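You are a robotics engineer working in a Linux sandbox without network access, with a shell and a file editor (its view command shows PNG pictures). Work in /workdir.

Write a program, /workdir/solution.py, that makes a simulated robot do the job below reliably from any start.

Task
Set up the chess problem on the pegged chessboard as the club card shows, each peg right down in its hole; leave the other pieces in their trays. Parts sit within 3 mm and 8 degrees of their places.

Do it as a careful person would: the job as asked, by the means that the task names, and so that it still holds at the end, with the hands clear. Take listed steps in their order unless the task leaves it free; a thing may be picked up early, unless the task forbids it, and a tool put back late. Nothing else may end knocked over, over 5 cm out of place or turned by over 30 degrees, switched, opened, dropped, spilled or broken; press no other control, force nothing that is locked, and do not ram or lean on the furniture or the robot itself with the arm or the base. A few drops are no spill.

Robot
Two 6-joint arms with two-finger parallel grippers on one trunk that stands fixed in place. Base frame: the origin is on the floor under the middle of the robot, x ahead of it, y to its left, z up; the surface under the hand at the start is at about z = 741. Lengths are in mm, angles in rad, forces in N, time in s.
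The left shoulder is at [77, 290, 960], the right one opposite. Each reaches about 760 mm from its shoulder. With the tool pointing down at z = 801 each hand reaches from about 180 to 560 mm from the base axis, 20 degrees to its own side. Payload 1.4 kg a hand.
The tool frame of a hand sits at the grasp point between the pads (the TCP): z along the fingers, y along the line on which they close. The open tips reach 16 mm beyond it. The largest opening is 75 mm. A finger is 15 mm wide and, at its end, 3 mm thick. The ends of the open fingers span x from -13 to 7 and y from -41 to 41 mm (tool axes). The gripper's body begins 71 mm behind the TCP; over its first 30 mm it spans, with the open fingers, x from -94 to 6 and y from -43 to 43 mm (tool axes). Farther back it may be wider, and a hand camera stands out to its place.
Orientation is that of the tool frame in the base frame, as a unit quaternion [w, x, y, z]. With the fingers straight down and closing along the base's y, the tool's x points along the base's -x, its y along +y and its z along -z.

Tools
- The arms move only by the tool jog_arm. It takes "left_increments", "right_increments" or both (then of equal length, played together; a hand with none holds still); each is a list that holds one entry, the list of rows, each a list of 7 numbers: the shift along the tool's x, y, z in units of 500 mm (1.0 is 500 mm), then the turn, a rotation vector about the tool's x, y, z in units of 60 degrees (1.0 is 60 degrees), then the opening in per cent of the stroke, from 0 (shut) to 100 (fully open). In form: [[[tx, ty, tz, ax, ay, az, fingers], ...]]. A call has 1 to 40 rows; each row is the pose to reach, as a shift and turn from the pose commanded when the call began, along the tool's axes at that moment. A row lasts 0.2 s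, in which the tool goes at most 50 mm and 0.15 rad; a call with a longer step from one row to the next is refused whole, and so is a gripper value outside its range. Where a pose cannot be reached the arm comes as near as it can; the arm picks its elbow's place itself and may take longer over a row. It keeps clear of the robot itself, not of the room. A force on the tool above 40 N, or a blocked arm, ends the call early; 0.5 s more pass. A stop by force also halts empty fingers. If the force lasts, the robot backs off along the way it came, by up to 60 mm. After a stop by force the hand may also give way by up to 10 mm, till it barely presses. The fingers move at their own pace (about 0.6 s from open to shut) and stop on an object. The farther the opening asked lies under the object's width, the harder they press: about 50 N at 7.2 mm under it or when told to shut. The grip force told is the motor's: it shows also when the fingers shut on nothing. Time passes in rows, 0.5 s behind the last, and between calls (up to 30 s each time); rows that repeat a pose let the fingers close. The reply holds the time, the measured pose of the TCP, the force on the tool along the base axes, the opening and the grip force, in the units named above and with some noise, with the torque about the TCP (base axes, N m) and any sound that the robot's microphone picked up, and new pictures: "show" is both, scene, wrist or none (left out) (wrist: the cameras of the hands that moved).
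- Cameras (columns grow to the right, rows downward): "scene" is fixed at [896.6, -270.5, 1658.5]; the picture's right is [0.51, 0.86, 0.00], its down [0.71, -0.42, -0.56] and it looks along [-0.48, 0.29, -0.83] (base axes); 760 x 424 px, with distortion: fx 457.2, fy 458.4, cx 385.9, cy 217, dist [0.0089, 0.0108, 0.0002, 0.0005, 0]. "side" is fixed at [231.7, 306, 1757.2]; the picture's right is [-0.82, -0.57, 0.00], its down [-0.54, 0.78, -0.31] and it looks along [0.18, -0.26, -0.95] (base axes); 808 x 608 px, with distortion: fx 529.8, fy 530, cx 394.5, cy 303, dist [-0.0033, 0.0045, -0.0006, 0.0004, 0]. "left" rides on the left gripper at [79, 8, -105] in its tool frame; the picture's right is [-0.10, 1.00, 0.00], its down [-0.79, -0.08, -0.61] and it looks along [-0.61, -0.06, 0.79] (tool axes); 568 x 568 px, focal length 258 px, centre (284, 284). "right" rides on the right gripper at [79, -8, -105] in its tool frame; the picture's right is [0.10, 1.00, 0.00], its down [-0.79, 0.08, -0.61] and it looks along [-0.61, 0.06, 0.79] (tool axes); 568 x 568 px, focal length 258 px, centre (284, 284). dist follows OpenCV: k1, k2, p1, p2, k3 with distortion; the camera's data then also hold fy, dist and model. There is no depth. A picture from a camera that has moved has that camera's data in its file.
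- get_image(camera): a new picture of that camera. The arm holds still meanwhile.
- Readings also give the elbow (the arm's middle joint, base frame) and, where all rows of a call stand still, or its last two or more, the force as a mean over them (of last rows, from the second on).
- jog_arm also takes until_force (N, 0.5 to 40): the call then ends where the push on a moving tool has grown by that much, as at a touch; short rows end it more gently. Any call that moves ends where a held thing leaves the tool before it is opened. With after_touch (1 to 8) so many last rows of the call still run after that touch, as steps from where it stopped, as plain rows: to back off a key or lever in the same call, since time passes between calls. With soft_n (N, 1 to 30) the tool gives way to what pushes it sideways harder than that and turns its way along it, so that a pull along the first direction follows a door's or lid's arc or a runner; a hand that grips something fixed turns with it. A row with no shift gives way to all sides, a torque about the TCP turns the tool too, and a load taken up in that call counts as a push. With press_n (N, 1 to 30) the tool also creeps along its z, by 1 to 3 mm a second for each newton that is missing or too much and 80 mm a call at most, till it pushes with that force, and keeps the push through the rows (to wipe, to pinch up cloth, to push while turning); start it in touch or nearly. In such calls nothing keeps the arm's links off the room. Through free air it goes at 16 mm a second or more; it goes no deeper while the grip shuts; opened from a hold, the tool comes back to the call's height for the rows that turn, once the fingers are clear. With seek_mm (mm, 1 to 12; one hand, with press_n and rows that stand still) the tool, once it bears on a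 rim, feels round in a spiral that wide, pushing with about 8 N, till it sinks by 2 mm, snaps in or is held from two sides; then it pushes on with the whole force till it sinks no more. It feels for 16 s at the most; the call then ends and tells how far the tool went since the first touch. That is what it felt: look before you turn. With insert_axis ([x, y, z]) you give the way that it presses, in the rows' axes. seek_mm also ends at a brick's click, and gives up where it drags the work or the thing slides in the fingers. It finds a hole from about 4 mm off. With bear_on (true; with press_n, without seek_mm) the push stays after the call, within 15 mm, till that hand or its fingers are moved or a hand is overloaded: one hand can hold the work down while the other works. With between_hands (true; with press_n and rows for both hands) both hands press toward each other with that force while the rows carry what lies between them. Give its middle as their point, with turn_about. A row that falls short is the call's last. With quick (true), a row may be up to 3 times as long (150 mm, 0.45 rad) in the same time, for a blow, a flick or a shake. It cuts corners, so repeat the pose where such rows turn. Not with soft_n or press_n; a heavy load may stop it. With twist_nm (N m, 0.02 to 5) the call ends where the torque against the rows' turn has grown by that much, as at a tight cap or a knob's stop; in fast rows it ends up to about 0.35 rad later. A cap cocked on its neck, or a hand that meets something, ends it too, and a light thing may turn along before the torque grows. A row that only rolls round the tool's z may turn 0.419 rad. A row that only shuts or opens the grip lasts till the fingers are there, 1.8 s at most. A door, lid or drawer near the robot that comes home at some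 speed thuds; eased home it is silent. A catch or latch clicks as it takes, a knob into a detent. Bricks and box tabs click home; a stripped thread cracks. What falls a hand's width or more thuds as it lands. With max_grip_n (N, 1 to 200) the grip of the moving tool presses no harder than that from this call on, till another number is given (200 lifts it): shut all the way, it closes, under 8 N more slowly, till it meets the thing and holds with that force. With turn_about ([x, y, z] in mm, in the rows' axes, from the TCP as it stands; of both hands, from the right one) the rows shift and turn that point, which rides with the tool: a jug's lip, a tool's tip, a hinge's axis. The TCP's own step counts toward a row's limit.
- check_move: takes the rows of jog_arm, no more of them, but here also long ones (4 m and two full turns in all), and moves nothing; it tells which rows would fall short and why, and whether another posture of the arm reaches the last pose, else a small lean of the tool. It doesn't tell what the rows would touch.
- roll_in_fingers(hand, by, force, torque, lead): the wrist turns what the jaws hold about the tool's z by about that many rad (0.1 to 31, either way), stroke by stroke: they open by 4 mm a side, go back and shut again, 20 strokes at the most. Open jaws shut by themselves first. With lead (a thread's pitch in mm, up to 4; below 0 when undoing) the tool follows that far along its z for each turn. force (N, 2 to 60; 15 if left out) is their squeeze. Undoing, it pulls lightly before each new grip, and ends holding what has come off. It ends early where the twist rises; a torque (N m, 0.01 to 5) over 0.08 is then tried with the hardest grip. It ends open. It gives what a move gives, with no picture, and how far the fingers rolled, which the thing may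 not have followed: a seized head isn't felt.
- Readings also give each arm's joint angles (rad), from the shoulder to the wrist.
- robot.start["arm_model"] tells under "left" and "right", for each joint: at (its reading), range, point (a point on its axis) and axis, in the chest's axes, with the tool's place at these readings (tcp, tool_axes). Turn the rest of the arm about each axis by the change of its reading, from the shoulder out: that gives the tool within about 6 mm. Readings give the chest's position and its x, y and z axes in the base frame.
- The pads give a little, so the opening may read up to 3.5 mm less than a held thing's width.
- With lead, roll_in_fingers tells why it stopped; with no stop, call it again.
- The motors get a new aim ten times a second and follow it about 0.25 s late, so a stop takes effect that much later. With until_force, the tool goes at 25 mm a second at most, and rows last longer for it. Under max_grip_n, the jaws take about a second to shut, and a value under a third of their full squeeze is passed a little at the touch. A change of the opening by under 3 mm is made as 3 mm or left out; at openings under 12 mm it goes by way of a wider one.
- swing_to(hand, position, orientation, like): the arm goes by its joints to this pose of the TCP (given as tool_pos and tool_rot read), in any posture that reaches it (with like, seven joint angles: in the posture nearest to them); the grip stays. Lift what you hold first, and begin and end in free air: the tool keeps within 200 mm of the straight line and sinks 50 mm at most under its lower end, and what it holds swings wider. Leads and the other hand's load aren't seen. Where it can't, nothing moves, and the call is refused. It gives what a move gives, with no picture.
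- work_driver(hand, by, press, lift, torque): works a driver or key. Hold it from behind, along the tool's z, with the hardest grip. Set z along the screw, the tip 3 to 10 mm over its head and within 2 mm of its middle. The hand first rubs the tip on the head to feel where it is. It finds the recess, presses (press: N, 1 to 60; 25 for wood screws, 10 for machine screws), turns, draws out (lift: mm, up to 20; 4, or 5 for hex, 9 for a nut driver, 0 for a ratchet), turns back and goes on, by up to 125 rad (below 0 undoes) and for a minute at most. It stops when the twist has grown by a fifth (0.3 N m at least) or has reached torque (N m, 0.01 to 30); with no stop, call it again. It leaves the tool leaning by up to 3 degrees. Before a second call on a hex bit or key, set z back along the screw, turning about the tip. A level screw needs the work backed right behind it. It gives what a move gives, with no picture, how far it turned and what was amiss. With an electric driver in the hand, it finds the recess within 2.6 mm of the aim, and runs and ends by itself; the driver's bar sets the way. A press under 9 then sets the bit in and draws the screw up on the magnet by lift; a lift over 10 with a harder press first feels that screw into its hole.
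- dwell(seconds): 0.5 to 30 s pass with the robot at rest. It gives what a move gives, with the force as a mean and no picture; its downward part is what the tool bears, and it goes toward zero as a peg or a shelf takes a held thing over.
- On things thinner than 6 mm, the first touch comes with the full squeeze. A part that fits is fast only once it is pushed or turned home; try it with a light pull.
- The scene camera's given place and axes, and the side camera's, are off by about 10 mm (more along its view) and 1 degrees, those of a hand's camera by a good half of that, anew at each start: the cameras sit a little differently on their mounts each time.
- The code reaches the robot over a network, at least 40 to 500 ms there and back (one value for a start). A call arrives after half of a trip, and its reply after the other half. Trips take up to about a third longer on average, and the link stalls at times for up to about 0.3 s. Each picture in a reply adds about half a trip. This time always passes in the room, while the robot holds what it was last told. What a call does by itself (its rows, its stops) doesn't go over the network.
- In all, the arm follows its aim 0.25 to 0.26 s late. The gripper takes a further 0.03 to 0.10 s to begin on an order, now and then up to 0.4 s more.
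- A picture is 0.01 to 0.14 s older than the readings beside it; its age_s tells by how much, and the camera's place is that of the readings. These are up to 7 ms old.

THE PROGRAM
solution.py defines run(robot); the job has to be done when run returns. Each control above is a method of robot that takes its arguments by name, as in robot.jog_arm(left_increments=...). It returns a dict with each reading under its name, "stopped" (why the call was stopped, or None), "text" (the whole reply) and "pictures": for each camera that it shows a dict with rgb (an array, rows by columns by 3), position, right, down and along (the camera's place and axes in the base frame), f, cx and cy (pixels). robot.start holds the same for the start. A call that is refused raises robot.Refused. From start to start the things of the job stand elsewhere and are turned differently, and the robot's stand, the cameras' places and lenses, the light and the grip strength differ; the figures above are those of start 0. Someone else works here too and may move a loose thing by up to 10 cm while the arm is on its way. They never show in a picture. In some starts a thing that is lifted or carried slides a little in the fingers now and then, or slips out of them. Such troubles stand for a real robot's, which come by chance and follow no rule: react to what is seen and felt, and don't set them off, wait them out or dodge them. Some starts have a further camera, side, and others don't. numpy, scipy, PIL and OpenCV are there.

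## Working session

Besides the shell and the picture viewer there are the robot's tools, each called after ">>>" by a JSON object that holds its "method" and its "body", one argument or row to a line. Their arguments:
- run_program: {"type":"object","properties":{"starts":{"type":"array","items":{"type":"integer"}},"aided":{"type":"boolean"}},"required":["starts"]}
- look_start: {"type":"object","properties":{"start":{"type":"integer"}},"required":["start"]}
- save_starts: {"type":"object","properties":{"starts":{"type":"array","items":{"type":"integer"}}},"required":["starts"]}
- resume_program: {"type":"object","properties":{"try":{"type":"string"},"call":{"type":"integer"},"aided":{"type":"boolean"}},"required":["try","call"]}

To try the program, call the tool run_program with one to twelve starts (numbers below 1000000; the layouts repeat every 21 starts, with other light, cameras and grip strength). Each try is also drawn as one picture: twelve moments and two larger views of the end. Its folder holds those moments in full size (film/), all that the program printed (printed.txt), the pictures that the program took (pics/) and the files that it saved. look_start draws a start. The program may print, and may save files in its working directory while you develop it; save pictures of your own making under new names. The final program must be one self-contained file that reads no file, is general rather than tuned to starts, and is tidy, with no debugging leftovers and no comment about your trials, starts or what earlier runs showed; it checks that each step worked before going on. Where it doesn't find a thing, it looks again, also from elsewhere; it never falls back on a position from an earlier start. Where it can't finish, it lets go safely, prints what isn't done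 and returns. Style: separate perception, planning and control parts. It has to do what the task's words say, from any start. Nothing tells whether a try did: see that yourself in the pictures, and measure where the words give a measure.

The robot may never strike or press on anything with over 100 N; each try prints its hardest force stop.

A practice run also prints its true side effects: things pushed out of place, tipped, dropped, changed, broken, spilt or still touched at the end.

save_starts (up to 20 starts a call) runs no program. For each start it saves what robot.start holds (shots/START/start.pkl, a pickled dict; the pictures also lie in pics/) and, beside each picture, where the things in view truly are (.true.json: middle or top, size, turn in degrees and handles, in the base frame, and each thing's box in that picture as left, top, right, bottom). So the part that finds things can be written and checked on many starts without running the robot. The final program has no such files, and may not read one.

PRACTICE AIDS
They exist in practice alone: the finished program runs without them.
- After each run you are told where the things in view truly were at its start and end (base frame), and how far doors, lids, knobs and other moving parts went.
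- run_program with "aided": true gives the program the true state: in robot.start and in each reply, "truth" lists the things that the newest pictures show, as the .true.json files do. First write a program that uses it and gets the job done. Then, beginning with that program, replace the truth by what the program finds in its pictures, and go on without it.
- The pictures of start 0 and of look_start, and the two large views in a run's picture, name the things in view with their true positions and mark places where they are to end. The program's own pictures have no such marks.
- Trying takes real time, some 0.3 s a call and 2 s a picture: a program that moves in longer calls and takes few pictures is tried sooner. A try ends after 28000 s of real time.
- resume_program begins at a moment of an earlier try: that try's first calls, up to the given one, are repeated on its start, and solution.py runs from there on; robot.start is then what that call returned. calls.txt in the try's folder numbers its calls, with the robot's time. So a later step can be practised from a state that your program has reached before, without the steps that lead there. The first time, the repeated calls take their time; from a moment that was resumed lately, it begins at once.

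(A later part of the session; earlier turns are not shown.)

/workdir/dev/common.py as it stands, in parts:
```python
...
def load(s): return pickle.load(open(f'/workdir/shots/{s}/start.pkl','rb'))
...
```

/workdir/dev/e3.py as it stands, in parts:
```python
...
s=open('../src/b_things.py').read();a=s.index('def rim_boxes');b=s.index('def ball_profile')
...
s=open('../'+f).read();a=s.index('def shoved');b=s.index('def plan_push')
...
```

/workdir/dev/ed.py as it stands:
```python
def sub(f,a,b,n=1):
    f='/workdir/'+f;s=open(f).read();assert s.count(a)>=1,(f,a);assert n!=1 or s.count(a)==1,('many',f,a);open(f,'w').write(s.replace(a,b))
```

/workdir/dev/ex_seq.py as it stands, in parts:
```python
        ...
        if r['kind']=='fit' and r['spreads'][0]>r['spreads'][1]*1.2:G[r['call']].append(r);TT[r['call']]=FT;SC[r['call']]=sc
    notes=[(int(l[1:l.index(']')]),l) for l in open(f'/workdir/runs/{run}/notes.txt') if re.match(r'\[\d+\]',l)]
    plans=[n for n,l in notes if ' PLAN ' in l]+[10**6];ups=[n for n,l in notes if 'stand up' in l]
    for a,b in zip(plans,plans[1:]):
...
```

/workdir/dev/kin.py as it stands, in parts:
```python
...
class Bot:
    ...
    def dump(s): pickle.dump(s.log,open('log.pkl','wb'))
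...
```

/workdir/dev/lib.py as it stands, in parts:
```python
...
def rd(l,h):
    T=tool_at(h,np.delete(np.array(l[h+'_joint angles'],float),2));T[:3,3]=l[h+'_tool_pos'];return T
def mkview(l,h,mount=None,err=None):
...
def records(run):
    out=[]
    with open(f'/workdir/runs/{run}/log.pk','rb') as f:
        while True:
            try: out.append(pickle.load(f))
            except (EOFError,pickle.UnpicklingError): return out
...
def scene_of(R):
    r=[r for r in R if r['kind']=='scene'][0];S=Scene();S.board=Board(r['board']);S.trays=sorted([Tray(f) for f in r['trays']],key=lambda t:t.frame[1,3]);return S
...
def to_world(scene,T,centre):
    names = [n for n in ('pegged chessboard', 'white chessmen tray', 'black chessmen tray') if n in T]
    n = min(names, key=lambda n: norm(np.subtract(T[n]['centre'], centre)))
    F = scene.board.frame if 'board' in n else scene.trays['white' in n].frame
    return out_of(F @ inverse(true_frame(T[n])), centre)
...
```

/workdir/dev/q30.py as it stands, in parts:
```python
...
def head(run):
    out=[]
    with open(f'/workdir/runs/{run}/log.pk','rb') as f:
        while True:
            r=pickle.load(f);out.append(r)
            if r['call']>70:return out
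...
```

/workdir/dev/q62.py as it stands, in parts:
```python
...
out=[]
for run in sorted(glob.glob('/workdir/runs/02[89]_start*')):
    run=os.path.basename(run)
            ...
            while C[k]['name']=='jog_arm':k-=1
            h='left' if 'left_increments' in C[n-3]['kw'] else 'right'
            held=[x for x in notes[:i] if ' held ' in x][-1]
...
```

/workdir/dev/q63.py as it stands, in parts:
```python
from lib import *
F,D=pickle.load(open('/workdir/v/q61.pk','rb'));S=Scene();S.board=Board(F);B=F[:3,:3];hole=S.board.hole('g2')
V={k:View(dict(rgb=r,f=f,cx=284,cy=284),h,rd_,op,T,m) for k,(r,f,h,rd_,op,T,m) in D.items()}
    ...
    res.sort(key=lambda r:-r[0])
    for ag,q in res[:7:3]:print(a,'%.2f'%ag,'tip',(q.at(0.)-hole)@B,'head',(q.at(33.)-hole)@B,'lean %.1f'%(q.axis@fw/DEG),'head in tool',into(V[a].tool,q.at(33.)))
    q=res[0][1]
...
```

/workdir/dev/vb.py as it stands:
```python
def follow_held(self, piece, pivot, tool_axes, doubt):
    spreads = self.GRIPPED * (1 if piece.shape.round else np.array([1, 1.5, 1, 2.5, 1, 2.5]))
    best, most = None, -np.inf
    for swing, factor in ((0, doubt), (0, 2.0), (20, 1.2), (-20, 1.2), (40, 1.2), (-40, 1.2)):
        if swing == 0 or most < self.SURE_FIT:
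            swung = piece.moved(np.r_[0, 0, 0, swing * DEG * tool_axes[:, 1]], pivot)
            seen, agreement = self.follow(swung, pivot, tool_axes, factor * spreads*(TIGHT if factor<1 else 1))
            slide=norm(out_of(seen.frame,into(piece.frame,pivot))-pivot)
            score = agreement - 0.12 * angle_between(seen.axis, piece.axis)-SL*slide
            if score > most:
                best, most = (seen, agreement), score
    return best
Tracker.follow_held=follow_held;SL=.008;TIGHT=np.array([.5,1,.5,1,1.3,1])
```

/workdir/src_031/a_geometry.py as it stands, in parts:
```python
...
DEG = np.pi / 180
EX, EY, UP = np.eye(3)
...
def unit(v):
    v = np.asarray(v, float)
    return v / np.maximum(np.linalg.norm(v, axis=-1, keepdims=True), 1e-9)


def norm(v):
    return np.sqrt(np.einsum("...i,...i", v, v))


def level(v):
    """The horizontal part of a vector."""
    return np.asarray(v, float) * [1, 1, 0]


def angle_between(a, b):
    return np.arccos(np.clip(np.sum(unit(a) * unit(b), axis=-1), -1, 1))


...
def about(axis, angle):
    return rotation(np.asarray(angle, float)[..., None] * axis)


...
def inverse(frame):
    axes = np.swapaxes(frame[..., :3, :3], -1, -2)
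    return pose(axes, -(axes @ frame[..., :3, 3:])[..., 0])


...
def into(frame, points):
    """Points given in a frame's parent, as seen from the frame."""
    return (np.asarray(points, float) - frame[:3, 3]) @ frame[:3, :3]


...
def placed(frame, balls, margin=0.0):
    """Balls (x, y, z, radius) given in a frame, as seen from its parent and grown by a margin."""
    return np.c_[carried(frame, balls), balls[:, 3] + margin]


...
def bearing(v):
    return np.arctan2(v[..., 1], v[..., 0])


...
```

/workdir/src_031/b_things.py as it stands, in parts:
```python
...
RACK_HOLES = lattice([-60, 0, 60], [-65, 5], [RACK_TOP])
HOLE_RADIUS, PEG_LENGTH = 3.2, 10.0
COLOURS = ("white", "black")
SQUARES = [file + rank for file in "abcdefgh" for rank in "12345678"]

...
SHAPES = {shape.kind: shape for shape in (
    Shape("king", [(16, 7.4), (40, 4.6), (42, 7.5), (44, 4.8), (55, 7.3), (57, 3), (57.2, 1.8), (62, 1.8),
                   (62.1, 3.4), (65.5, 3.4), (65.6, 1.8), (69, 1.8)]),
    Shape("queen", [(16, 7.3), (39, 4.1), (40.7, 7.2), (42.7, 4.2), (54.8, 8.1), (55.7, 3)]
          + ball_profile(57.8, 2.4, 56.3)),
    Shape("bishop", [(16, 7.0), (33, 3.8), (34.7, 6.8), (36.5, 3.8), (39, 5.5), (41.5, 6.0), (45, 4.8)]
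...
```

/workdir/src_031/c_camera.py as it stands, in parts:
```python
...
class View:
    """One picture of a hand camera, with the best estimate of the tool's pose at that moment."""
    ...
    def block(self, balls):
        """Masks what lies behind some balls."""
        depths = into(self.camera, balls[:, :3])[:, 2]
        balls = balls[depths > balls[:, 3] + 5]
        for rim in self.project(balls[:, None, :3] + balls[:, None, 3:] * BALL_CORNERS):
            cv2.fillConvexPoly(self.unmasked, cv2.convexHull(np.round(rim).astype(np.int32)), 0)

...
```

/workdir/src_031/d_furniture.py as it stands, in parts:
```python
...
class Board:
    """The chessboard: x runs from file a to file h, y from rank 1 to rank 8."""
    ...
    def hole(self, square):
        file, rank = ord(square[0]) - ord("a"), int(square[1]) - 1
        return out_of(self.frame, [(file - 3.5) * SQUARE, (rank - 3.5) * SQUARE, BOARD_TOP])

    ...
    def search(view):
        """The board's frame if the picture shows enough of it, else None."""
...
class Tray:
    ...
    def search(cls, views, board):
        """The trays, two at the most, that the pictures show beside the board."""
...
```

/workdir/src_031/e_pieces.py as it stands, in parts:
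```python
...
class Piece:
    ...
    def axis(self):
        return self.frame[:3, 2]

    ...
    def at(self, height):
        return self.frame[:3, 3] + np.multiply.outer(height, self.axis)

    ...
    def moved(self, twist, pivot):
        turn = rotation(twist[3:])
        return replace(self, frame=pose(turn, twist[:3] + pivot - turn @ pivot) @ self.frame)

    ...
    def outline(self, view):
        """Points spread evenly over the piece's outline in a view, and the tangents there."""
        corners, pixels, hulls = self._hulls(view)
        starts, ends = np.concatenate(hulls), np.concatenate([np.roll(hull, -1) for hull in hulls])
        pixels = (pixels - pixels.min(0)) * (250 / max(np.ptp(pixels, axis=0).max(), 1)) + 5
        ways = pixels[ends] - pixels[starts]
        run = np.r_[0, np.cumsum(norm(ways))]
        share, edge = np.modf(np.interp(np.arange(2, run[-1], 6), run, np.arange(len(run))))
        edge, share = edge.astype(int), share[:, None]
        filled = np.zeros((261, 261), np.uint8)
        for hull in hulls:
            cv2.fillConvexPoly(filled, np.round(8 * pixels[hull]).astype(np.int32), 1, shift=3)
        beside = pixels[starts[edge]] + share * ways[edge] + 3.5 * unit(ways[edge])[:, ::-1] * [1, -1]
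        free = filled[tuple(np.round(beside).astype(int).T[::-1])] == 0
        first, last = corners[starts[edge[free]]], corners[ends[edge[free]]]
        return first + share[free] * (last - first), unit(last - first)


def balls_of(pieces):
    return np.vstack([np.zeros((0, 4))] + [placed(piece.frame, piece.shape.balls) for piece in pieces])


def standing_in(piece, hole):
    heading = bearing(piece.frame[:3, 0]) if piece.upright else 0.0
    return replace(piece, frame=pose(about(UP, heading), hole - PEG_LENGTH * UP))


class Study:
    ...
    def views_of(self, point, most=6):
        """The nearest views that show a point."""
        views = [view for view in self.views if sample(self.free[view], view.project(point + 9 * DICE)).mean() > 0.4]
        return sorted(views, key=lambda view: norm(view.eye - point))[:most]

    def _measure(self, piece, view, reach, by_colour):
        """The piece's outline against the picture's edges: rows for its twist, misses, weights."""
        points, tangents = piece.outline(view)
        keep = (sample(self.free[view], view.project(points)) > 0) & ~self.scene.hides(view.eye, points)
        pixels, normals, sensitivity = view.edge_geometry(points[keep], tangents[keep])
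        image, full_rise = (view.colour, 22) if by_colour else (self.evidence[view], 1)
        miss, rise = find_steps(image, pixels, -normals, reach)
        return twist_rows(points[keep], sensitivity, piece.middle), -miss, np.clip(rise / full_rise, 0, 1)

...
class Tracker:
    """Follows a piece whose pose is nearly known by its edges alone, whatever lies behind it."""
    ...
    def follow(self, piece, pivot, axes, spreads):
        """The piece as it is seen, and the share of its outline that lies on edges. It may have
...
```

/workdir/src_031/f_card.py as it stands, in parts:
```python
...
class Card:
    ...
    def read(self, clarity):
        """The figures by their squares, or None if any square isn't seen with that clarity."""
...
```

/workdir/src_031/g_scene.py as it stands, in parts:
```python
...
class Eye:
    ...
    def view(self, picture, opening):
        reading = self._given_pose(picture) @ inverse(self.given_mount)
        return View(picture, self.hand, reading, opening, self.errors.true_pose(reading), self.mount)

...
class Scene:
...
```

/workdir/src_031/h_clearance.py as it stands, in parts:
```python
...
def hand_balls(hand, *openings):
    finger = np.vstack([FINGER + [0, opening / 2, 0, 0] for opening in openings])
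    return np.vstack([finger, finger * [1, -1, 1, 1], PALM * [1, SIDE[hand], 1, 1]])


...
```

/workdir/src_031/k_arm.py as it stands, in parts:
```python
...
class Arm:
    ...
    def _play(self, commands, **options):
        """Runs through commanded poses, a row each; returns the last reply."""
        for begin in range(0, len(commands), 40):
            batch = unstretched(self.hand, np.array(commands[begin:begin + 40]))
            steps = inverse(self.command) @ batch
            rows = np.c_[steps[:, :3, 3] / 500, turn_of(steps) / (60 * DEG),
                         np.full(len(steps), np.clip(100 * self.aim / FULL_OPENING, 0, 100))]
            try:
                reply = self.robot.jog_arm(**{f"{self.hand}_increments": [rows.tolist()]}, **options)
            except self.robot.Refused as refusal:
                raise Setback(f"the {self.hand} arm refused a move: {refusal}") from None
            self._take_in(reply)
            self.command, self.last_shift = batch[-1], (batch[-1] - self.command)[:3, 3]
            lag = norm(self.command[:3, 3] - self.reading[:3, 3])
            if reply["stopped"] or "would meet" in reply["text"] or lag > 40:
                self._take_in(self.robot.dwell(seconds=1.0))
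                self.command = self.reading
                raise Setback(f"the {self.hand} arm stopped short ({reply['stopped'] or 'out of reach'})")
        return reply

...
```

```bash
cd /workdir/dev; cat /tmp/a.txt /tmp/b.txt; python - <<'E'
import pickle,numpy as np
np.set_printoptions(precision=1,suppress=True,linewidth=200)
out=pickle.load(open('/workdir/v/q62.pk','rb'));norm=np.linalg.norm
print(len(out),np.bincount([o['k'] for o in out]))
P=[10,50,80,90,97,100]
print('jump',np.percentile([norm(o['jump']) for o in out],P))
print('lead z',np.percentile([-(o['cmd']-o['moved'])[2] for o in out],P))
print('lead xy',np.percentile([norm((o['cmd']-o['moved'])[:2]) for o in out],P))
for o in sorted(out,key=lambda o:-o['k'])[:14]:print(o['run'],o['n'],o['name'],o['k'],'cmd',o['cmd'],'moved z',np.array([s[1][2] for s in o['seq']]),'f',o['f'],'tip',o['tip'],'jump',o['jump'])
E
```

```text
bbase 367 s
('black pawn', 'in') 167 mean [0.91 0.39 1.65 0.73] xy>2 1 z>2 0 tilt>4 6 tilt>8 0 ag [0.61 0.66]
('black pawn', 'one') 143 mean [2.87 1.18 1.44 0.77] xy>2 94 z>2 24 tilt>4 5 tilt>8 1 ag [0.63 0.69]
('black pawn', 'over') 242 mean [0.91 0.39 1.05 0.73] xy>2 2 z>2 0 tilt>4 3 tilt>8 1 ag [0.56 0.66]
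bvb 354 s
('black pawn', 'in') 167 mean [0.91 0.39 1.54 0.73] xy>2 1 z>2 0 tilt>4 6 tilt>8 0 ag [0.59 0.66]
('black pawn', 'one') 143 mean [2.83 1.16 1.41 0.77] xy>2 93 z>2 24 tilt>4 5 tilt>8 1 ag [0.63 0.69]
('black pawn', 'over') 242 mean [0.93 0.4  1.03 0.73] xy>2 7 z>2 0 tilt>4 3 tilt>8 1 ag [0.55 0.66]
wbase 346 s
('white king', 'in') 51 mean [0.71 0.33 0.66 0.72] xy>2 0 z>2 0 tilt>4 0 tilt>8 0 ag [0.65 0.67]
('white king', 'one') 48 mean [1.14 0.55 0.71 0.74] xy>2 7 z>2 0 tilt>4 0 tilt>8 0 ag [0.63 0.65]
('white king', 'over') 72 mean [0.8  0.42 0.65 0.74] xy>2 2 z>2 0 tilt>4 0 tilt>8 0 ag [0.66 0.67]
('white knight', 'in') 54 mean [0.84 0.53 0.9  0.74] xy>2 0 z>2 1 tilt>4 1 tilt>8 0 ag [0.64 0.69]
('white knight', 'one') 48 mean [1.05 0.75 2.33 0.75] xy>2 6 z>2 1 tilt>4 8 tilt>8 4 ag [0.65 0.65]
('white knight', 'over') 75 mean [0.89 0.58 0.98 0.72] xy>2 0 z>2 1 tilt>4 2 tilt>8 0 ag [0.6  0.67]
('white queen', 'in') 52 mean [0.55 0.52 0.65 0.7 ] xy>2 0 z>2 0 tilt>4 0 tilt>8 0 ag [0.63 0.64]
('white queen', 'one') 48 mean [1.08 1.11 0.93 0.75] xy>2 6 z>2 5 tilt>4 0 tilt>8 0 ag [0.62 0.66]
('white queen', 'over') 71 mean [0.57 0.49 0.53 0.73] xy>2 0 z>2 0 tilt>4 0 tilt>8 0 ag [0.69 0.7 ]
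bva4 560 s
('black pawn', 'in') 167 mean [0.9  0.71 1.36 0.67] xy>2 2 z>2 16 tilt>4 10 tilt>8 1 ag [0.53 0.6 ]
('black pawn', 'one') 143 mean [2.63 1.21 0.77 0.71] xy>2 80 z>2 22 tilt>4 0 tilt>8 0 ag [0.58 0.64]
('black pawn', 'over') 242 mean [0.89 0.41 0.82 0.68] xy>2 2 z>2 0 tilt>4 0 tilt>8 0 ag [0.56 0.61]
bva5 574 s
('black pawn', 'in') 167 mean [0.88 0.62 1.25 0.67] xy>2 2 z>2 11 tilt>4 8 tilt>8 2 ag [0.53 0.58]
('black pawn', 'one') 143 mean [2.64 1.11 0.77 0.71] xy>2 81 z>2 18 tilt>4 1 tilt>8 0 ag [0.56 0.64]
('black pawn', 'over') 242 mean [0.89 0.4  0.83 0.68] xy>2 2 z>2 0 tilt>4 0 tilt>8 0 ag [0.56 0.61]
196 [  0 108  67  15   5   0   0   0   1]
jump [0.3 0.9 1.6 2.  2.9 6.3]
lead z [-0.2  0.5  1.5  2.2  3.2  8. ]
lead xy [0.2 0.6 0.9 1.3 2.2 7.4]
028_start103 162 black king 8 cmd [ -4.2   2.3 -12. ] moved z [-2.9 -3.3 -3.2 -3.4 -3.4 -3.3 -3.5 -4. ] f [ 2.9 -2.5  3.1] tip [-0.5 -0.1 -9.1] jump [-0.8 -0.3 -1. ]
028_start103 295 black pawn 4 cmd [-1.5  0.8 -7. ] moved z [-3.4 -3.5 -3.5 -3.9] f [ 2.6 -1.2  2.6] tip [ 0.  -0.1 -9.8] jump [-1.   1.3 -2.1]
028_start103 675 white pawn 4 cmd [-1.5  1.1 -5.9] moved z [-2.6 -2.7 -2.6 -2.8] f [0.4 0.4 2.3] tip [ 1.3 -1.3 -9.4] jump [-2.   0.1 -1.3]
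028_start108 548 black pawn 4 cmd [-0.8  0.3 -7. ] moved z [-3.5 -3.8 -4.1 -4.3] f [-1.4  1.2  6.4] tip [ 1.  -0.7 -9.2] jump [-0.9  0.6 -3.1]
029_start119 300 black pawn 4 cmd [-1.6  0.5 -6.8] moved z [-3.1 -3.4 -3.4 -3.8] f [1.1 1.3 3.1] tip [-0.9 -0.1 -9.9] jump [-1.  0. -1.]
029_start119 504 white pawn 4 cmd [ -0.9   0.  -13.1] moved z [-2.8 -5.1 -6.4 -6.8] f [ 0.7 -0.6 12.7] tip [ 0.1 -1.2 -6.7] jump [-1.   1.2 -6.1]
028_start101 608 white pawn 3 cmd [ -0.5   0.7 -10.5] moved z [-4.2 -5.3 -6. ] f [ 0.9 -1.7 11.3] tip [ 4.4 -2.2 -6.4] jump [ 0.2 -0.9  2. ]
028_start104 468 white queen 3 cmd [ 0.5  0.8 -6.2] moved z [-0.7 -2.3 -2.8] f [ 0.5 -0.6  1.2] tip [-0.8  0.7 -9.4] jump [-1.  -0.5 -1.5]
028_start110 360 white pawn 3 cmd [ 0.2 -0.3 -9.8] moved z [-2.1 -3.  -3.9] f [-4.1 -2.7 12.6] tip [-0.1  0.3 -6.5] jump [ 1.   1.5 -5.1]
028_start110 544 white knight 3 cmd [ 0.8 -0.  -6.1] moved z [-3.  -3.2 -3.4] f [1.8 1.4 5.9] tip [-0.1  0.2 -9.5] jump [ 2.5  1.1 -2.1]
028_start29 223 black pawn 3 cmd [-1.5 -0.9 -5.8] moved z [-2.8 -2.9 -3.8] f [2.8 0.2 1.6] tip [ -0.2  -0.5 -10.3] jump [-0.1 -0.3 -0.9]
029_start111 330 black pawn 3 cmd [-0.8  0.5 -6.1] moved z [-3.2 -3.6 -3.6] f [2.  1.8 3.2] tip [-0.4  0.1 -9.6] jump [ 1.   0.3 -0.5]
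029_start115 149 black king 3 cmd [-0.3 -0.8 -4.7] moved z [-2.1 -2.2 -2.4] f [0.3 0.5 2.8] tip [-1.  -1.3 -9.2] jump [-0.6  0.3 -0.9]
029_start115 197 black pawn 3 cmd [-0.5 -0.1 -4.7] moved z [-1.4 -1.9 -3. ] f [ 1.1 -0.4  2.3] tip [  0.    0.3 -10.5] jump [-0.1  0.1 -0.3]
```

```bash
cd /workdir/dev; sleep 200; cat /tmp/b.txt | tail -10; cat ed.py; grep -n "9\.5\|, 14\b\|(14" ../src/*.py
```

```text
bva4 560 s
('black pawn', 'in') 167 mean [0.9  0.71 1.36 0.67] xy>2 2 z>2 16 tilt>4 10 tilt>8 1 ag [0.53 0.6 ]
('black pawn', 'one') 143 mean [2.63 1.21 0.77 0.71] xy>2 80 z>2 22 tilt>4 0 tilt>8 0 ag [0.58 0.64]
('black pawn', 'over') 242 mean [0.89 0.41 0.82 0.68] xy>2 2 z>2 0 tilt>4 0 tilt>8 0 ag [0.56 0.61]
bva5 574 s
('black pawn', 'in') 167 mean [0.88 0.62 1.25 0.67] xy>2 2 z>2 11 tilt>4 8 tilt>8 2 ag [0.53 0.58]
('black pawn', 'one') 143 mean [2.64 1.11 0.77 0.71] xy>2 81 z>2 18 tilt>4 1 tilt>8 0 ag [0.56 0.64]
('black pawn', 'over') 242 mean [0.89 0.4  0.83 0.68] xy>2 2 z>2 0 tilt>4 0 tilt>8 0 ag [0.56 0.61]
def sub(f,a,b,n=1):
    f='/workdir/'+f;s=open(f).read();assert s.count(a)>=1,(f,a);assert n!=1 or s.count(a)==1,('many',f,a);open(f,'w').write(s.replace(a,b))
../src/b_things.py:11:GRIPPER_EDGES = np.array([0, 1, 2, 3, 4, 5, 6, 8, 10, 12, 14, 15, 16, 17, 18, 19, 21])
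../src/b_things.py:58:    FOOT = [(0, 1.4), (3, 2.9), (10, 2.9), (10.01, 9.5), (14, 9.5)]
../src/b_things.py:98:        return np.pi / 2 + np.arctan((9.5 - head[:, 1]) / (head[:, 2] - 14)).min()
../src/d_furniture.py:226:        for reach in (14, 8, 5, 2, 2):
../src/d_furniture.py:308:    for reaches in ((6, 4, 2), (14, 8, 5, 3, 2), (28, 14, 8, 5, 3, 2)):
../src/e_pieces.py:8:    "white": np.float32([[0, 0, 0, 0], [12, -15, 3, -4.5], [4.5, 12, 14, -1.6], [10, 11, 12, -2.8],
../src/f_card.py:13:                      [(0, 11), (2, 9.7), (5, 9.3), (8.5, 11), (10.3, 14.5), (9, 18), (6.5, 20.2)]),
../src/f_card.py:17:                        [(1.5, 22.5), (9.5, 24.5), (9.5, 26.7), (0, 25.5)]),
../src/f_card.py:18:    "rook": symmetric([(2, 4), (1, 7), (5.5, 6.5), (5.5, 4), (8.5, 4), (6.5, 8.5)], [(5.5, 9.5), (5.5, 22.5)],
../src/f_card.py:20:    "pawn": symmetric([(1, 4.7), (1.8, 6.4), (1, 8.5)], [(1.5, 9), (3.6, 11), (4, 14), (2, 16.7)],
../src/j_grasps.py:85:            aside = np.array([0, 7, -7, 14, -14] if self.real else [0]) * DEG
../src/j_grasps.py:86:            rolls, risks = np.r_[aside, aside + np.pi], np.tile(0.8 * (aside / (14 * DEG))**2, 2)
../src/j_grasps.py:269:    heading, tilt, lift = lattice(np.arange(0, 360, 15) * DEG, np.arange(-16, 57, 8) * DEG, [1.5, 4, 7, 10, 13, 14.5]).T
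../src/j_grasps.py:365:    for stop, pitch in itertools.product(stops, np.array([0, 6, -6, 14, -14, 30, -30]) * DEG):
../src/l_crew.py:119:        for number, (distance, turn, hand) in enumerate(itertools.product((390, 460), (0, 14, -14), HANDS[::-1])):
../src/m_handling.py:68:        self.arm.rise(14, 7.0)
```

```bash
cd /workdir/dev; export OMP_NUM_THREADS=1 OPENBLAS_NUM_THREADS=1; python - <<'E'
from ed import sub
sub('src/b_things.py','''HOLE_RADIUS, PEG_LENGTH = 3.2, 10.0
''','''HOLE_RADIUS, PEG_LENGTH = 3.2, 10.0
FOOT_RADIUS, FOOT_TOP = 9.5, 14.0
''')
sub('src/b_things.py','(10.01, 9.5), (14, 9.5)]','(10.01, FOOT_RADIUS), (FOOT_TOP, FOOT_RADIUS)]')
sub('src/b_things.py','(9.5 - head[:, 1]) / (head[:, 2] - 14)','(FOOT_RADIUS - head[:, 1]) / (head[:, 2] - FOOT_TOP)')
sub('src/e_pieces.py','''        return first + share[free] * (last - first), unit(last - first)
''','''        return first + share[free] * (last - first), unit(last - first)

    def edges(self, view):
        """The same with the near rims of the foot, which show within the outline of a white piece."""
        eye, parts = into(self.frame, view.eye), [self.outline(view)]
        if self.colour == "white":
            turns = self.frame[:3, :3] @ about(UP, bearing(eye) + np.linspace(-60, 60, 20) * DEG)
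            heights = (PEG_LENGTH + 0.01, FOOT_TOP) if eye[2] < PEG_LENGTH else (FOOT_TOP,)
            parts += [(self.at(height) + FOOT_RADIUS * turns[:, :, 0], turns[:, :, 1]) for height in heights]
        return tuple(map(np.vstack, zip(*parts)))
''')
sub('src/e_pieces.py','''            points, tangents = piece.outline(view)
            in_sight''','''            points, tangents = piece.edges(view)
            in_sight''')
E
cat > hr.py <<'E'
"resting fits of white pieces, with and without rims"
from lib import *
import collections
out=[];new=Piece.edges
for run in sys.argv[2:]:
    run=os.path.basename(run);R=records(run);V={r['n']:r for r in R if r['kind']=='view'};FT={}
    for r in R:
        if r['kind']=='scene':sc=r
        for t in (r.get('reply') or {}).get('truth') or []:
            if 'chessboard' in t['name'] or 'chessmen' in t['name']:FT.setdefault(t['name'],t)
        if r['kind']!='fit' or r['piece'][0]!='white':continue
        kind=[k for k in ('AT_REST','ROUGHLY_KNOWN','IN_HOLE') if np.allclose(getattr(Tracker,k),r['spreads'])]
        vs=[V.get(k) for k in r['views']]
        if not kind or None in vs:continue
        S=scene_of([sc]);S.pieces=[Piece(a,SHAPES[k],F) for a,k,F in r['others']];p=Piece('white',SHAPES[r['piece'][1]],r['prior'])
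        ts=[t for v in vs for t in v['truth'] or [] if t['name']==f'white pegged {p.shape.kind}']
        if not ts:continue
        t=ts[0];c=to_world(S,FT,t['centre']);W=views_of(vs);e=dict(run=run,n=r['call'],kind=kind[0],name=str(p),there=norm(c-p.middle),res=[])
        for f in (Piece.outline,new):
            Piece.edges=f;q,ag=Tracker(S,W,p).follow(p,r['pivot'],r['axes'],r['spreads'])
            e['res'].append([norm((q.middle-c)[:2]),abs((q.middle-c)[2]),abs(angle_between(q.axis,UP)/DEG-t['tilt']),ag,norm(q.middle-p.middle),angle_between(q.axis,p.axis)/DEG])
        out.append(e)
    pickle.dump(out,open(f'/workdir/v/hr_{sys.argv[1]}.pk','wb'))
E
cat > hr2.py <<'E'
import pickle,glob,numpy as np
np.set_printoptions(precision=2,suppress=True,linewidth=200)
E=[e for f in glob.glob('/workdir/v/hr_*.pk') for e in pickle.load(open(f,'rb'))]
for k in ('AT_REST','ROUGHLY_KNOWN','IN_HOLE'):
  for there in (True,False):
    A=np.array([e['res'] for e in E if e['kind']==k and (e['there']<10)==there])
    for i in (0,1) if len(A) else ():
        x=A[:,i];print(k,there,len(x),'mean',x.mean(0),'p98',np.percentile(x,98,axis=0),'ag min',np.percentile(x[:,3],[0,3]))
E
(python hr.py a ../runs/028_start10* & python hr.py b ../runs/029_start1[12]*; wait); python hr2.py; tail -10 /tmp/b.txt
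```

```text
Still running in the background as job /tmp/bash_jobs.1000/dc4e6894f143 (pid 14050).
```

```bash
cd /workdir/dev; export OMP_NUM_THREADS=1 OPENBLAS_NUM_THREADS=1; while [ ! -f /tmp/bash_jobs.1000/dc4e6894f143/rc ]; do sleep 5; done; cat /tmp/bash_jobs.1000/dc4e6894f143/stdout; python q63.py
```

```text
AT_REST True 459 mean [1.08 0.68 0.57 0.78 0.75 0.46] p98 [2.86 1.87 1.71 0.86 2.76 1.5 ] ag min [0.47 0.65]
AT_REST True 459 mean [1.08 0.65 0.6  0.74 0.79 0.55] p98 [2.91 1.84 1.93 0.85 2.76 1.81] ag min [0.54 0.6 ]
AT_REST False 6 mean [39.11  1.45  1.6   0.29  6.23  3.26] p98 [96.22  2.61  3.6   0.51 12.45  5.45] ag min [0.1 0.1]
AT_REST False 6 mean [38.66  1.36  1.86  0.29  6.65  3.19] p98 [96.12  2.7   3.81  0.46 12.49  5.3 ] ag min [0.12 0.12]
ROUGHLY_KNOWN True 77 mean [0.87 0.75 0.89 0.8  1.67 2.11] p98 [2.17 2.63 6.86 0.89 6.79 8.84] ag min [0.5  0.54]
ROUGHLY_KNOWN True 77 mean [0.87 0.84 0.98 0.75 1.78 2.26] p98 [1.95 3.48 8.33 0.87 6.74 8.72] ag min [0.46 0.49]
ROUGHLY_KNOWN False 128 mean [473.3   13.87  41.52   0.49   4.54   4.8 ] p98 [838.33  34.04 117.51   0.65  14.96  12.19] ag min [0.33 0.35]
ROUGHLY_KNOWN False 128 mean [473.71  13.75  42.1    0.44   5.06   5.31] p98 [840.9   33.84 114.64   0.6   14.93  14.6 ] ag min [0.25 0.3 ]
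IN_HOLE True 168 mean [0.7  0.45 0.55 0.73 0.43 0.55] p98 [1.31 1.06 1.47 0.84 0.84 1.47] ag min [0.61 0.65]
IN_HOLE True 168 mean [0.7  0.64 0.5  0.7  0.54 0.5 ] p98 [1.33 1.5  1.46 0.78 1.1  1.46] ag min [0.52 0.61]
wva5 830 s
('white king', 'in') 51 mean [1.11 1.2  2.07 0.6 ] xy>2 1 z>2 9 tilt>4 1 tilt>8 1 ag [0.5  0.55]
('white king', 'one') 48 mean [2.1  0.76 3.33 0.63] xy>2 14 z>2 3 tilt>4 5 tilt>8 3 ag [0.54 0.57]
('white king', 'over') 72 mean [1.54 0.69 3.45 0.63] xy>2 7 z>2 2 tilt>4 5 tilt>8 4 ag [0.49 0.56]
('white knight', 'in') 54 mean [0.95 0.67 1.4  0.62] xy>2 2 z>2 0 tilt>4 1 tilt>8 1 ag [0.54 0.56]
('white knight', 'one') 48 mean [1.18 0.75 1.69 0.67] xy>2 7 z>2 2 tilt>4 2 tilt>8 0 ag [0.57 0.61]
('white knight', 'over') 75 mean [0.87 0.67 1.1  0.63] xy>2 1 z>2 1 tilt>4 1 tilt>8 0 ag [0.56 0.58]
('white queen', 'in') 52 mean [0.54 0.67 0.4  0.74] xy>2 0 z>2 0 tilt>4 0 tilt>8 0 ag [0.66 0.68]
('white queen', 'one') 48 mean [0.95 1.   0.87 0.75] xy>2 4 z>2 4 tilt>4 0 tilt>8 0 ag [0.65 0.66]
('white queen', 'over') 71 mean [0.56 0.61 0.44 0.74] xy>2 0 z>2 0 tilt>4 0 tilt>8 0 ag [0.68 0.71]
605 0.69 tip [ 1.02  1.89 15.11] head [ 3.69  4.41 47.9 ] lean 6.3 head in tool [-3.35  0.05 12.47]
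605 0.67 tip [ 0.23  1.3  15.09] head [ 4.13  4.85 47.67] lean 9.1 head in tool [-3.52  0.08 13.11]
605 0.65 tip [-0.28  0.89 15.13] head [ 3.67  4.51 47.7 ] lean 9.3 head in tool [-3.21  0.14 12.63]
611 0.73 tip [-0.8   0.29  1.84] head [ 2.72  3.28 34.51] lean 8.0 head in tool [-3.27  0.08 12.31]
611 0.71 tip [-1.59 -0.62  1.7 ] head [ 3.    4.35 33.99] lean 11.6 head in tool [-3.39  0.7  13.36]
611 0.69 tip [-2.04 -0.93  1.64] head [ 3.52  4.59 33.69] lean 13.5 head in tool [-3.48  0.54 13.98]
618 0.74 tip [0.65 0.91 2.79] head [ 4.32  3.77 35.46] lean 8.1 head in tool [-3.48 -0.04 12.46]
618 0.73 tip [0.17 0.41 2.83] head [ 4.59  4.45 35.28] lean 10.4 head in tool [-3.71  0.29 13.1 ]
618 0.69 tip [-0.54 -0.28  2.71] head [ 4.86  5.04 34.83] lean 13.1 head in tool [-3.7   0.56 13.84]
622 0.69 tip [ 0.32 -0.22 -4.14] head [ 4.43  2.71 28.48] lean 8.7 head in tool [-3.44 -0.21 12.27]
622 0.63 tip [-2.43 -2.41 -3.62] head [ 2.19  1.19 28.86] lean 10.2 head in tool [-2.13  0.11  9.9 ]
622 0.61 tip [-0.5  -0.9  -3.46] head [ 1.53  0.75 29.43] lean 4.5 head in tool [-2.11  0.22  8.92]
633 0.71 tip [-0.92 -1.04 -6.76] head [ 7.43  5.58 24.47] lean 18.5 head in tool [-3.89  0.   13.14]
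633 0.70 tip [-1.06 -1.12 -6.75] head [ 7.58  5.78 24.35] lean 19.2 head in tool [-3.92  0.05 13.41]
633 0.59 tip [ 0.28  0.26 -5.53] head [ 4.28  1.81 27.19] lean 7.1 head in tool [-3.4  -0.74  7.6 ]
637 0.71 tip [-11.21  -1.19 -12.44] head [-13.43   0.12  20.46] lean -1.6 head in tool [38.1  10.8  29.17]
637 0.61 tip [-12.35  -1.39 -12.5 ] head [-12.62   0.49  20.44] lean 1.7 head in tool [37.6  10.55 29.85]
637 0.45 tip [-13.34  -3.   -11.69] head [-6.99  5.41 19.58] lean 17.8 head in tool [33.83 10.63 36.37]
```

```bash
cd /workdir/dev; export OMP_NUM_THREADS=1 OPENBLAS_NUM_THREADS=1; python - <<'E'
from ed import sub
sub('src/e_pieces.py','''        """The same with the near rims of the foot, which show within the outline of a white piece."""
        eye, parts = into(self.frame, view.eye), [self.outline(view)]
        if self.colour == "white":''','''        """The same with the sharp near rims of the foot that show within a white pawn's outline."""
        eye, parts = into(self.frame, view.eye), [self.outline(view)]
        if self.name == ("white", "pawn"):''')
E
sed -i "s/if e\['kind'\]==k and/if e['name']=='white pawn' and e['kind']==k and/" hr2.py; python hr2.py
python - <<'E'
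import pickle,numpy as np
for t in ('base','va2','va3'):
    E=pickle.load(open(f'/workdir/v/hs_{t}.pk','rb'));print(t,np.median([e['dz'] for e in E if e['nv']==2]),np.median([e['dt'] for e in E if e['nv']==2]))
    if t!='base':
      for e in E:
        if e['nv']==2 and abs(e['dt'])>3:print('  ',e['f'],e['n'],'z %.1f xy %.1f dz %.1f dt %.1f ag %.2f'%(e['z'],e['xy'],e['dz'],e['dt'],e['ag']))
E
cat > q67.py <<'E'
from lib import *
if len(sys.argv)>1:exec(open(sys.argv[1]).read())
F,D=pickle.load(open('/workdir/v/q61.pk','rb'));S=Scene();S.board=Board(F);B=F[:3,:3];hole=S.board.hole('g2')
V={k:View(dict(rgb=r,f=f,cx=284,cy=284),h,rd_,op,T,m) for k,(r,f,h,rd_,op,T,m) in D.items()}
for lean0 in (0,-8):
  g=None
  for a,b,z in ((605,606,15),(611,612,3),(615,616,3),(618,619,3),(622,623,-4),(633,634,-6)):
    V[b].block(placed(V[a].tool,hand_balls('left',V[a].opening),.8));T=V[a].tool
    fw=unit(level(hole-V[a].eye))
    if g is None:p=standing_in(Piece('white',SHAPES['pawn'],np.eye(4)),hole+25*UP+B@[2,2.5,0]);p=p.moved(np.r_[0,0,0,np.cross(UP,fw)*lean0*DEG],p.at(33.))
    else:p=replace(g,frame=T@g.frame)
    q,ag=Tracker(S,[V[a],V[b]],p).follow_held(p,p.at(33.),T[:3,:3],.6);g=replace(q,frame=inverse(T)@q.frame)
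    print(a,'%.2f'%ag,'tip',(q.at(0.)-hole)@B,'head',(q.at(33.)-hole)@B,'lean %.1f'%(q.axis@fw/DEG),'head in tool',into(V[a].tool,q.at(33.)))
E
echo 'Piece.edges=Piece.outline' > v0.py; echo old; python q67.py v0.py; echo new; python q67.py; echo new+vb; python q67.py vb.py
```

```text
AT_REST True 95 mean [1.26 0.61 0.56 0.79 0.79 0.43] p98 [2.88 1.23 1.69 0.87 2.12 0.99] ag min [0.47 0.68]
AT_REST True 95 mean [1.2  0.58 0.58 0.79 0.77 0.45] p98 [2.86 1.23 1.7  0.86 2.15 1.13] ag min [0.59 0.67]
ROUGHLY_KNOWN True 18 mean [0.92 0.57 0.44 0.83 1.31 1.71] p98 [1.81 1.28 1.23 0.89 4.94 6.39] ag min [0.74 0.75]
ROUGHLY_KNOWN True 18 mean [0.91 0.61 0.6  0.81 1.38 1.67] p98 [1.81 1.28 1.5  0.87 4.94 6.27] ag min [0.7  0.71]
ROUGHLY_KNOWN False 1 mean [720.14  11.75  10.2    0.53   2.16   1.37] p98 [720.14  11.75  10.2    0.53   2.16   1.37] ag min [0.53 0.53]
ROUGHLY_KNOWN False 1 mean [722.65   9.11  17.43   0.41   8.46   7.66] p98 [722.65   9.11  17.43   0.41   8.46   7.66] ag min [0.41 0.41]
IN_HOLE True 42 mean [0.63 0.42 0.62 0.71 0.38 0.62] p98 [1.36 0.96 1.35 0.77 0.71 1.35] ag min [0.61 0.63]
IN_HOLE True 42 mean [0.64 0.51 0.61 0.72 0.39 0.61] p98 [1.35 0.77 1.26 0.77 0.7  1.26] ag min [0.67 0.67]
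base -0.09357369688115114 0.16118952112050888
va2 -0.31348266035831784 0.12369699005175583
   white_pawn_026_start13_583 618 z -5.7 xy 1.1 dz -0.5 dt 3.8 ag 0.66
   white_pawn_026_start26_267 293 z -6.7 xy 0.4 dz 0.6 dt 4.3 ag 0.73
   white_pawn_026_start26_267 300 z -9.7 xy 0.8 dz -0.4 dt 3.0 ag 0.64
   white_pawn_028_start100_596 633 z 1.3 xy 1.6 dz -1.5 dt -3.2 ag 0.58
   white_pawn_028_start100_596 639 z -7.7 xy 1.1 dz -1.3 dt -4.6 ag 0.66
   white_pawn_028_start103_587 609 z 2.3 xy 1.7 dz 0.0 dt -3.8 ag 0.64
   white_pawn_028_start103_587 658 z -4.7 xy 4.7 dz 0.1 dt 3.9 ag 0.67
   white_pawn_028_start103_587 671 z -7.7 xy 1.3 dz -0.6 dt -5.2 ag 0.66
   white_pawn_028_start107_559 614 z -5.7 xy 1.2 dz -0.8 dt 5.3 ag 0.65
   white_pawn_029_start111_510 539 z -9.7 xy 0.8 dz -1.4 dt 4.2 ag 0.72
   white_pawn_029_start131_261 309 z -6.7 xy 1.4 dz 0.2 dt 4.6 ag 0.70
va3 -0.3066059794534226 0.1805550479756618
   white_pawn_026_start13_583 618 z -5.7 xy 1.1 dz -0.5 dt 3.8 ag 0.66
   white_pawn_026_start26_267 293 z -6.7 xy 0.4 dz 0.6 dt 4.4 ag 0.73
   white_pawn_028_start100_596 633 z 1.3 xy 0.8 dz -0.1 dt 3.2 ag 0.59
   white_pawn_028_start103_587 609 z 2.3 xy 1.7 dz 0.0 dt -3.8 ag 0.64
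   white_pawn_028_start107_559 614 z -5.7 xy 1.2 dz -0.8 dt 5.0 ag 0.66
   white_pawn_029_start131_261 309 z -6.7 xy 1.5 dz 0.2 dt 4.6 ag 0.69
old
605 0.63 tip [ 0.39  1.35 15.08] head [ 3.34  4.31 47.81] lean 7.2 head in tool [-3.09  0.2  12.25]
611 0.69 tip [-1.35 -0.23  1.86] head [ 2.15  3.22 34.49] lean 8.5 head in tool [-2.97  0.41 11.94]
615 0.75 tip [-0.38  1.38  3.33] head [ 3.34  4.91 35.92] lean 8.9 head in tool [-3.53  0.37 12.51]
618 0.76 tip [0.25 0.53 2.94] head [ 4.3   4.12 35.49] lean 9.4 head in tool [-3.62  0.24 12.62]
622 0.65 tip [-2.24 -2.32 -3.69] head [ 2.1   1.4  28.81] lean 9.9 head in tool [-2.13  0.33  9.99]
633 0.68 tip [-0.47 -1.04 -7.13] head [ 6.65  5.58 24.4 ] lean 16.8 head in tool [-3.48  0.51 12.7 ]
605 0.63 tip [ 2.26  3.06 14.92] head [-1.24  0.38 47.63] lean -7.7 head in tool [0.55 0.31 7.44]
611 0.68 tip [0.69 1.57 1.5 ] head [ 0.71  1.31 34.49] lean -0.3 head in tool [-1.58 -0.09 10.06]
615 0.75 tip [-0.37  1.47  3.31] head [ 3.56  4.72 35.91] lean 8.9 head in tool [-3.55  0.09 12.55]
618 0.76 tip [0.19 0.53 2.93] head [ 4.51  4.04 35.45] lean 9.7 head in tool [-3.66  0.04 12.73]
622 0.66 tip [-2.09 -2.18 -3.68] head [ 2.11  1.37 28.86] lean 9.5 head in tool [-2.16  0.3   9.94]
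633 0.68 tip [-0.48 -1.05 -7.12] head [ 6.69  5.61 24.4 ] lean 16.9 head in tool [-3.5   0.5  12.74]
new
605 0.68 tip [ 0.55  1.51 15.06] head [ 3.89  4.66 47.74] lean 7.9 head in tool [-3.41  0.1  12.83]
611 0.71 tip [-1.35 -0.21  1.75] head [ 2.88  3.58 34.25] lean 9.8 head in tool [-3.25  0.2  12.71]
615 0.75 tip [-0.18  1.56  3.19] head [ 3.7   4.91 35.79] lean 8.9 head in tool [-3.59  0.13 12.8 ]
618 0.74 tip [0.37 0.62 2.81] head [ 4.53  4.18 35.35] lean 9.5 head in tool [-3.64  0.14 12.87]
622 0.70 tip [ 0.46 -0.14 -4.13] head [ 4.53  2.85 28.48] lean 8.8 head in tool [-3.54 -0.17 12.41]
633 0.71 tip [-1.02 -1.09 -6.75] head [ 7.52  5.66 24.4 ] lean 18.9 head in tool [-3.89 -0.   13.27]
605 0.68 tip [ 0.74  1.65 15.08] head [ 3.85  4.63 47.8 ] lean 7.5 head in tool [-3.42  0.1  12.75]
611 0.72 tip [-1.42 -0.46  1.73] head [ 2.9   4.09 34.13] lean 10.8 head in tool [-3.35  0.57 13.07]
615 0.74 tip [-0.3   1.44  3.22] head [ 3.77  5.15 35.76] lean 9.5 head in tool [-3.69  0.26 12.99]
618 0.75 tip [0.38 0.58 2.84] head [ 4.58  4.33 35.36] lean 9.7 head in tool [-3.72  0.22 12.98]
622 0.70 tip [ 0.47 -0.13 -4.13] head [ 4.53  2.83 28.49] lean 8.7 head in tool [-3.54 -0.18 12.39]
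633 0.70 tip [-1.02 -1.1  -6.76] head [ 7.52  5.7  24.39] lean 18.9 head in tool [-3.9   0.03 13.3 ]
new+vb
605 0.68 tip [ 0.55  1.51 15.06] head [ 3.89  4.66 47.74] lean 7.9 head in tool [-3.41  0.1  12.83]
611 0.71 tip [-1.53 -0.56  1.69] head [ 3.    4.17 34.03] lean 11.2 head in tool [-3.35  0.56 13.23]
615 0.73 tip [-0.32  1.36  3.22] head [ 3.7   5.29 35.74] lean 9.7 head in tool [-3.69  0.42 13.03]
618 0.74 tip [0.38 0.54 2.83] head [ 4.52  4.45 35.33] lean 9.8 head in tool [-3.72  0.34 13.03]
622 0.70 tip [ 0.46 -0.15 -4.12] head [ 4.52  2.87 28.49] lean 8.8 head in tool [-3.55 -0.15 12.41]
633 0.70 tip [-0.99 -1.1  -6.76] head [ 7.51  5.64 24.41] lean 18.8 head in tool [-3.89 -0.01 13.26]
605 0.68 tip [ 0.74  1.65 15.08] head [ 3.85  4.63 47.8 ] lean 7.5 head in tool [-3.42  0.1  12.75]
611 0.72 tip [-1.42 -0.46  1.73] head [ 2.9   4.09 34.13] lean 10.8 head in tool [-3.35  0.57 13.07]
615 0.74 tip [-0.3   1.44  3.22] head [ 3.77  5.15 35.76] lean 9.5 head in tool [-3.69  0.26 12.99]
618 0.75 tip [0.4  0.58 2.83] head [ 4.57  4.36 35.35] lean 9.7 head in tool [-3.72  0.25 13.  ]
622 0.70 tip [ 0.44 -0.15 -4.13] head [ 4.53  2.86 28.48] lean 8.8 head in tool [-3.54 -0.16 12.41]
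633 0.71 tip [-1.02 -1.09 -6.75] head [ 7.52  5.65 24.41] lean 18.9 head in tool [-3.89 -0.01 13.26]
```

```bash
cd /workdir/dev; export OMP_NUM_THREADS=1 OPENBLAS_NUM_THREADS=1; cat > q68.py <<'E'
from lib import *
import re
out=[];fin=[]
for run in sorted(glob.glob('/workdir/runs/02[89]_start*')):
    run=os.path.basename(run)
    C={r['call']:r for r in records(run) if r['kind']=='call'}
    notes=open(f'/workdir/runs/{run}/notes.txt').read().splitlines();last=None
    for i,l in enumerate(notes):
        if 'stand up' in l or 'FAILED' in l:last=None
        if ' seated ' in l:fin.append((last[2],run,last[0],' '.join(l.split()[3:5]),last[1]))
        m=re.search(r'tilt (\d+) tip \[([^\]]*)\]',l)
        if ' held ' in l and m:
            n=int(l[1:l.index(']')]);tip=np.array(m.group(2).split(),float)
            if last and last[1][2]>0 and tip[2]<-1.5:
                k=last[0];h='left' if 'left_increments' in C[n-2]['kw'] else 'right';j=k;cmd=np.zeros(3);seq=[]
                while C[j]['name']!='jog_arm':j-=1
                p0=np.array(C[j]['reply'][h+'_tool_pos'])
                for j in range(k+1,n-1):
                    r=C[j]['reply'];T=rd(r,h);cmd+=T[:3,:3]@np.array(C[j]['kw'][h+'_increments'][0][-1][:3])*500
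                    seq.append([norm(cmd-(T[:3,3]-p0)),(T[:3,3]-p0)[2]])
                out.append((max(s[0] for s in seq),run,n,np.array(seq).T.round(1).tolist(),tip,m.group(1)))
            last=n,tip,int(m.group(1))
print(len(out),np.percentile([o[0] for o in out],[50,80,90,97,100]))
for o in sorted(out,key=lambda o:-o[0])[:12]:print(*o[1:])
print(np.bincount([f[0] for f in fin]))
for f in sorted(fin,key=lambda f:-f[0])[:8]:print(*f)
E
python q68.py
```

```text
199 [ 2.12  3.35  3.91  5.59 11.67]
029_start114 414 [[2.3, 3.5, 6.1, 8.0, 10.1, 11.7], [-2.2, -4.8, -5.3, -6.2, -6.1, -6.5]] [-0.6  0.2 -4.1] 7
029_start118 525 [[1.6, 2.4, 4.7, 6.6, 8.3, 9.9, 11.4], [-4.1, -4.9, -5.4, -5.7, -5.9, -6.1, -6.4]] [ 0.4 -0.2 -3.1] 7
028_start103 650 [[1.2, 4.5, 7.2, 5.1], [-3.0, -4.1, -4.9, -8.6]] [ 2.8 -1.4 -4.8] 29
028_start107 316 [[2.8, 3.5, 6.4, 6.5], [-1.4, -5.0, -6.5, -8.9]] [-0.6 -0.5 -4.9] 3
029_start112 252 [[5.8, 4.4, 4.2, 3.4], [1.6, -3.6, -7.8, -9.9]] [-1.1  0.4 -5.4] 4
028_start104 121 [[0.7, 3.1, 5.6, 4.7], [-3.6, -5.1, -5.5, -9.1]] [-0.7  0.2 -6.9] 2
028_start107 360 [[1.8, 4.5, 5.6, 5.0], [-3.2, -3.7, -6.8, -8.6]] [-0.1 -0.6 -5.7] 4
029_start119 181 [[2.1, 4.7, 5.2, 4.4], [-2.2, -3.6, -6.8, -9.3]] [ 0.2 -0.8 -6.3] 4
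029_start116 386 [[3.3, 4.4, 5.1], [-0.8, -3.6, -6.8]] [-0.1  0.3 -4.6] 4
028_start106 319 [[4.7, 3.6, 3.4, 3.3, 4.9, 0.9], [-0.1, -7.8, -7.8, -7.8, -6.6, -11.5]] [-0.8 -1.2 -1.7] 1
028_start100 241 [[2.8, 3.3, 4.1, 4.7], [-1.2, -4.7, -7.4, -7.8]] [-0.1 -0.2 -5. ] 2
029_start111 184 [[2.4, 4.2, 4.7], [-1.9, -4.1, -7.1]] [-0.3 -0.1 -4.6] 0
[11 50 36 28 35 21  9  1  4  0  0  0  0  0  0  1]
15 028_start101 604 white pawn [ 4.4 -2.2 -6.4]
8 028_start103 158 black king [-0.5 -0.1 -9.1]
8 029_start115 145 black king [-1.  -1.3 -9.2]
8 029_start124 425 white knight [-0.9  0.3 -8.7]
8 029_start131 122 white queen [-1.2  0.2 -9.2]
7 028_start110 496 black pawn [ -0.9   0.3 -10. ]
6 028_start102 659 white knight [-1.   0.4 -9.4]
6 028_start103 477 white knight [ 0.  -0.2 -9.1]
```

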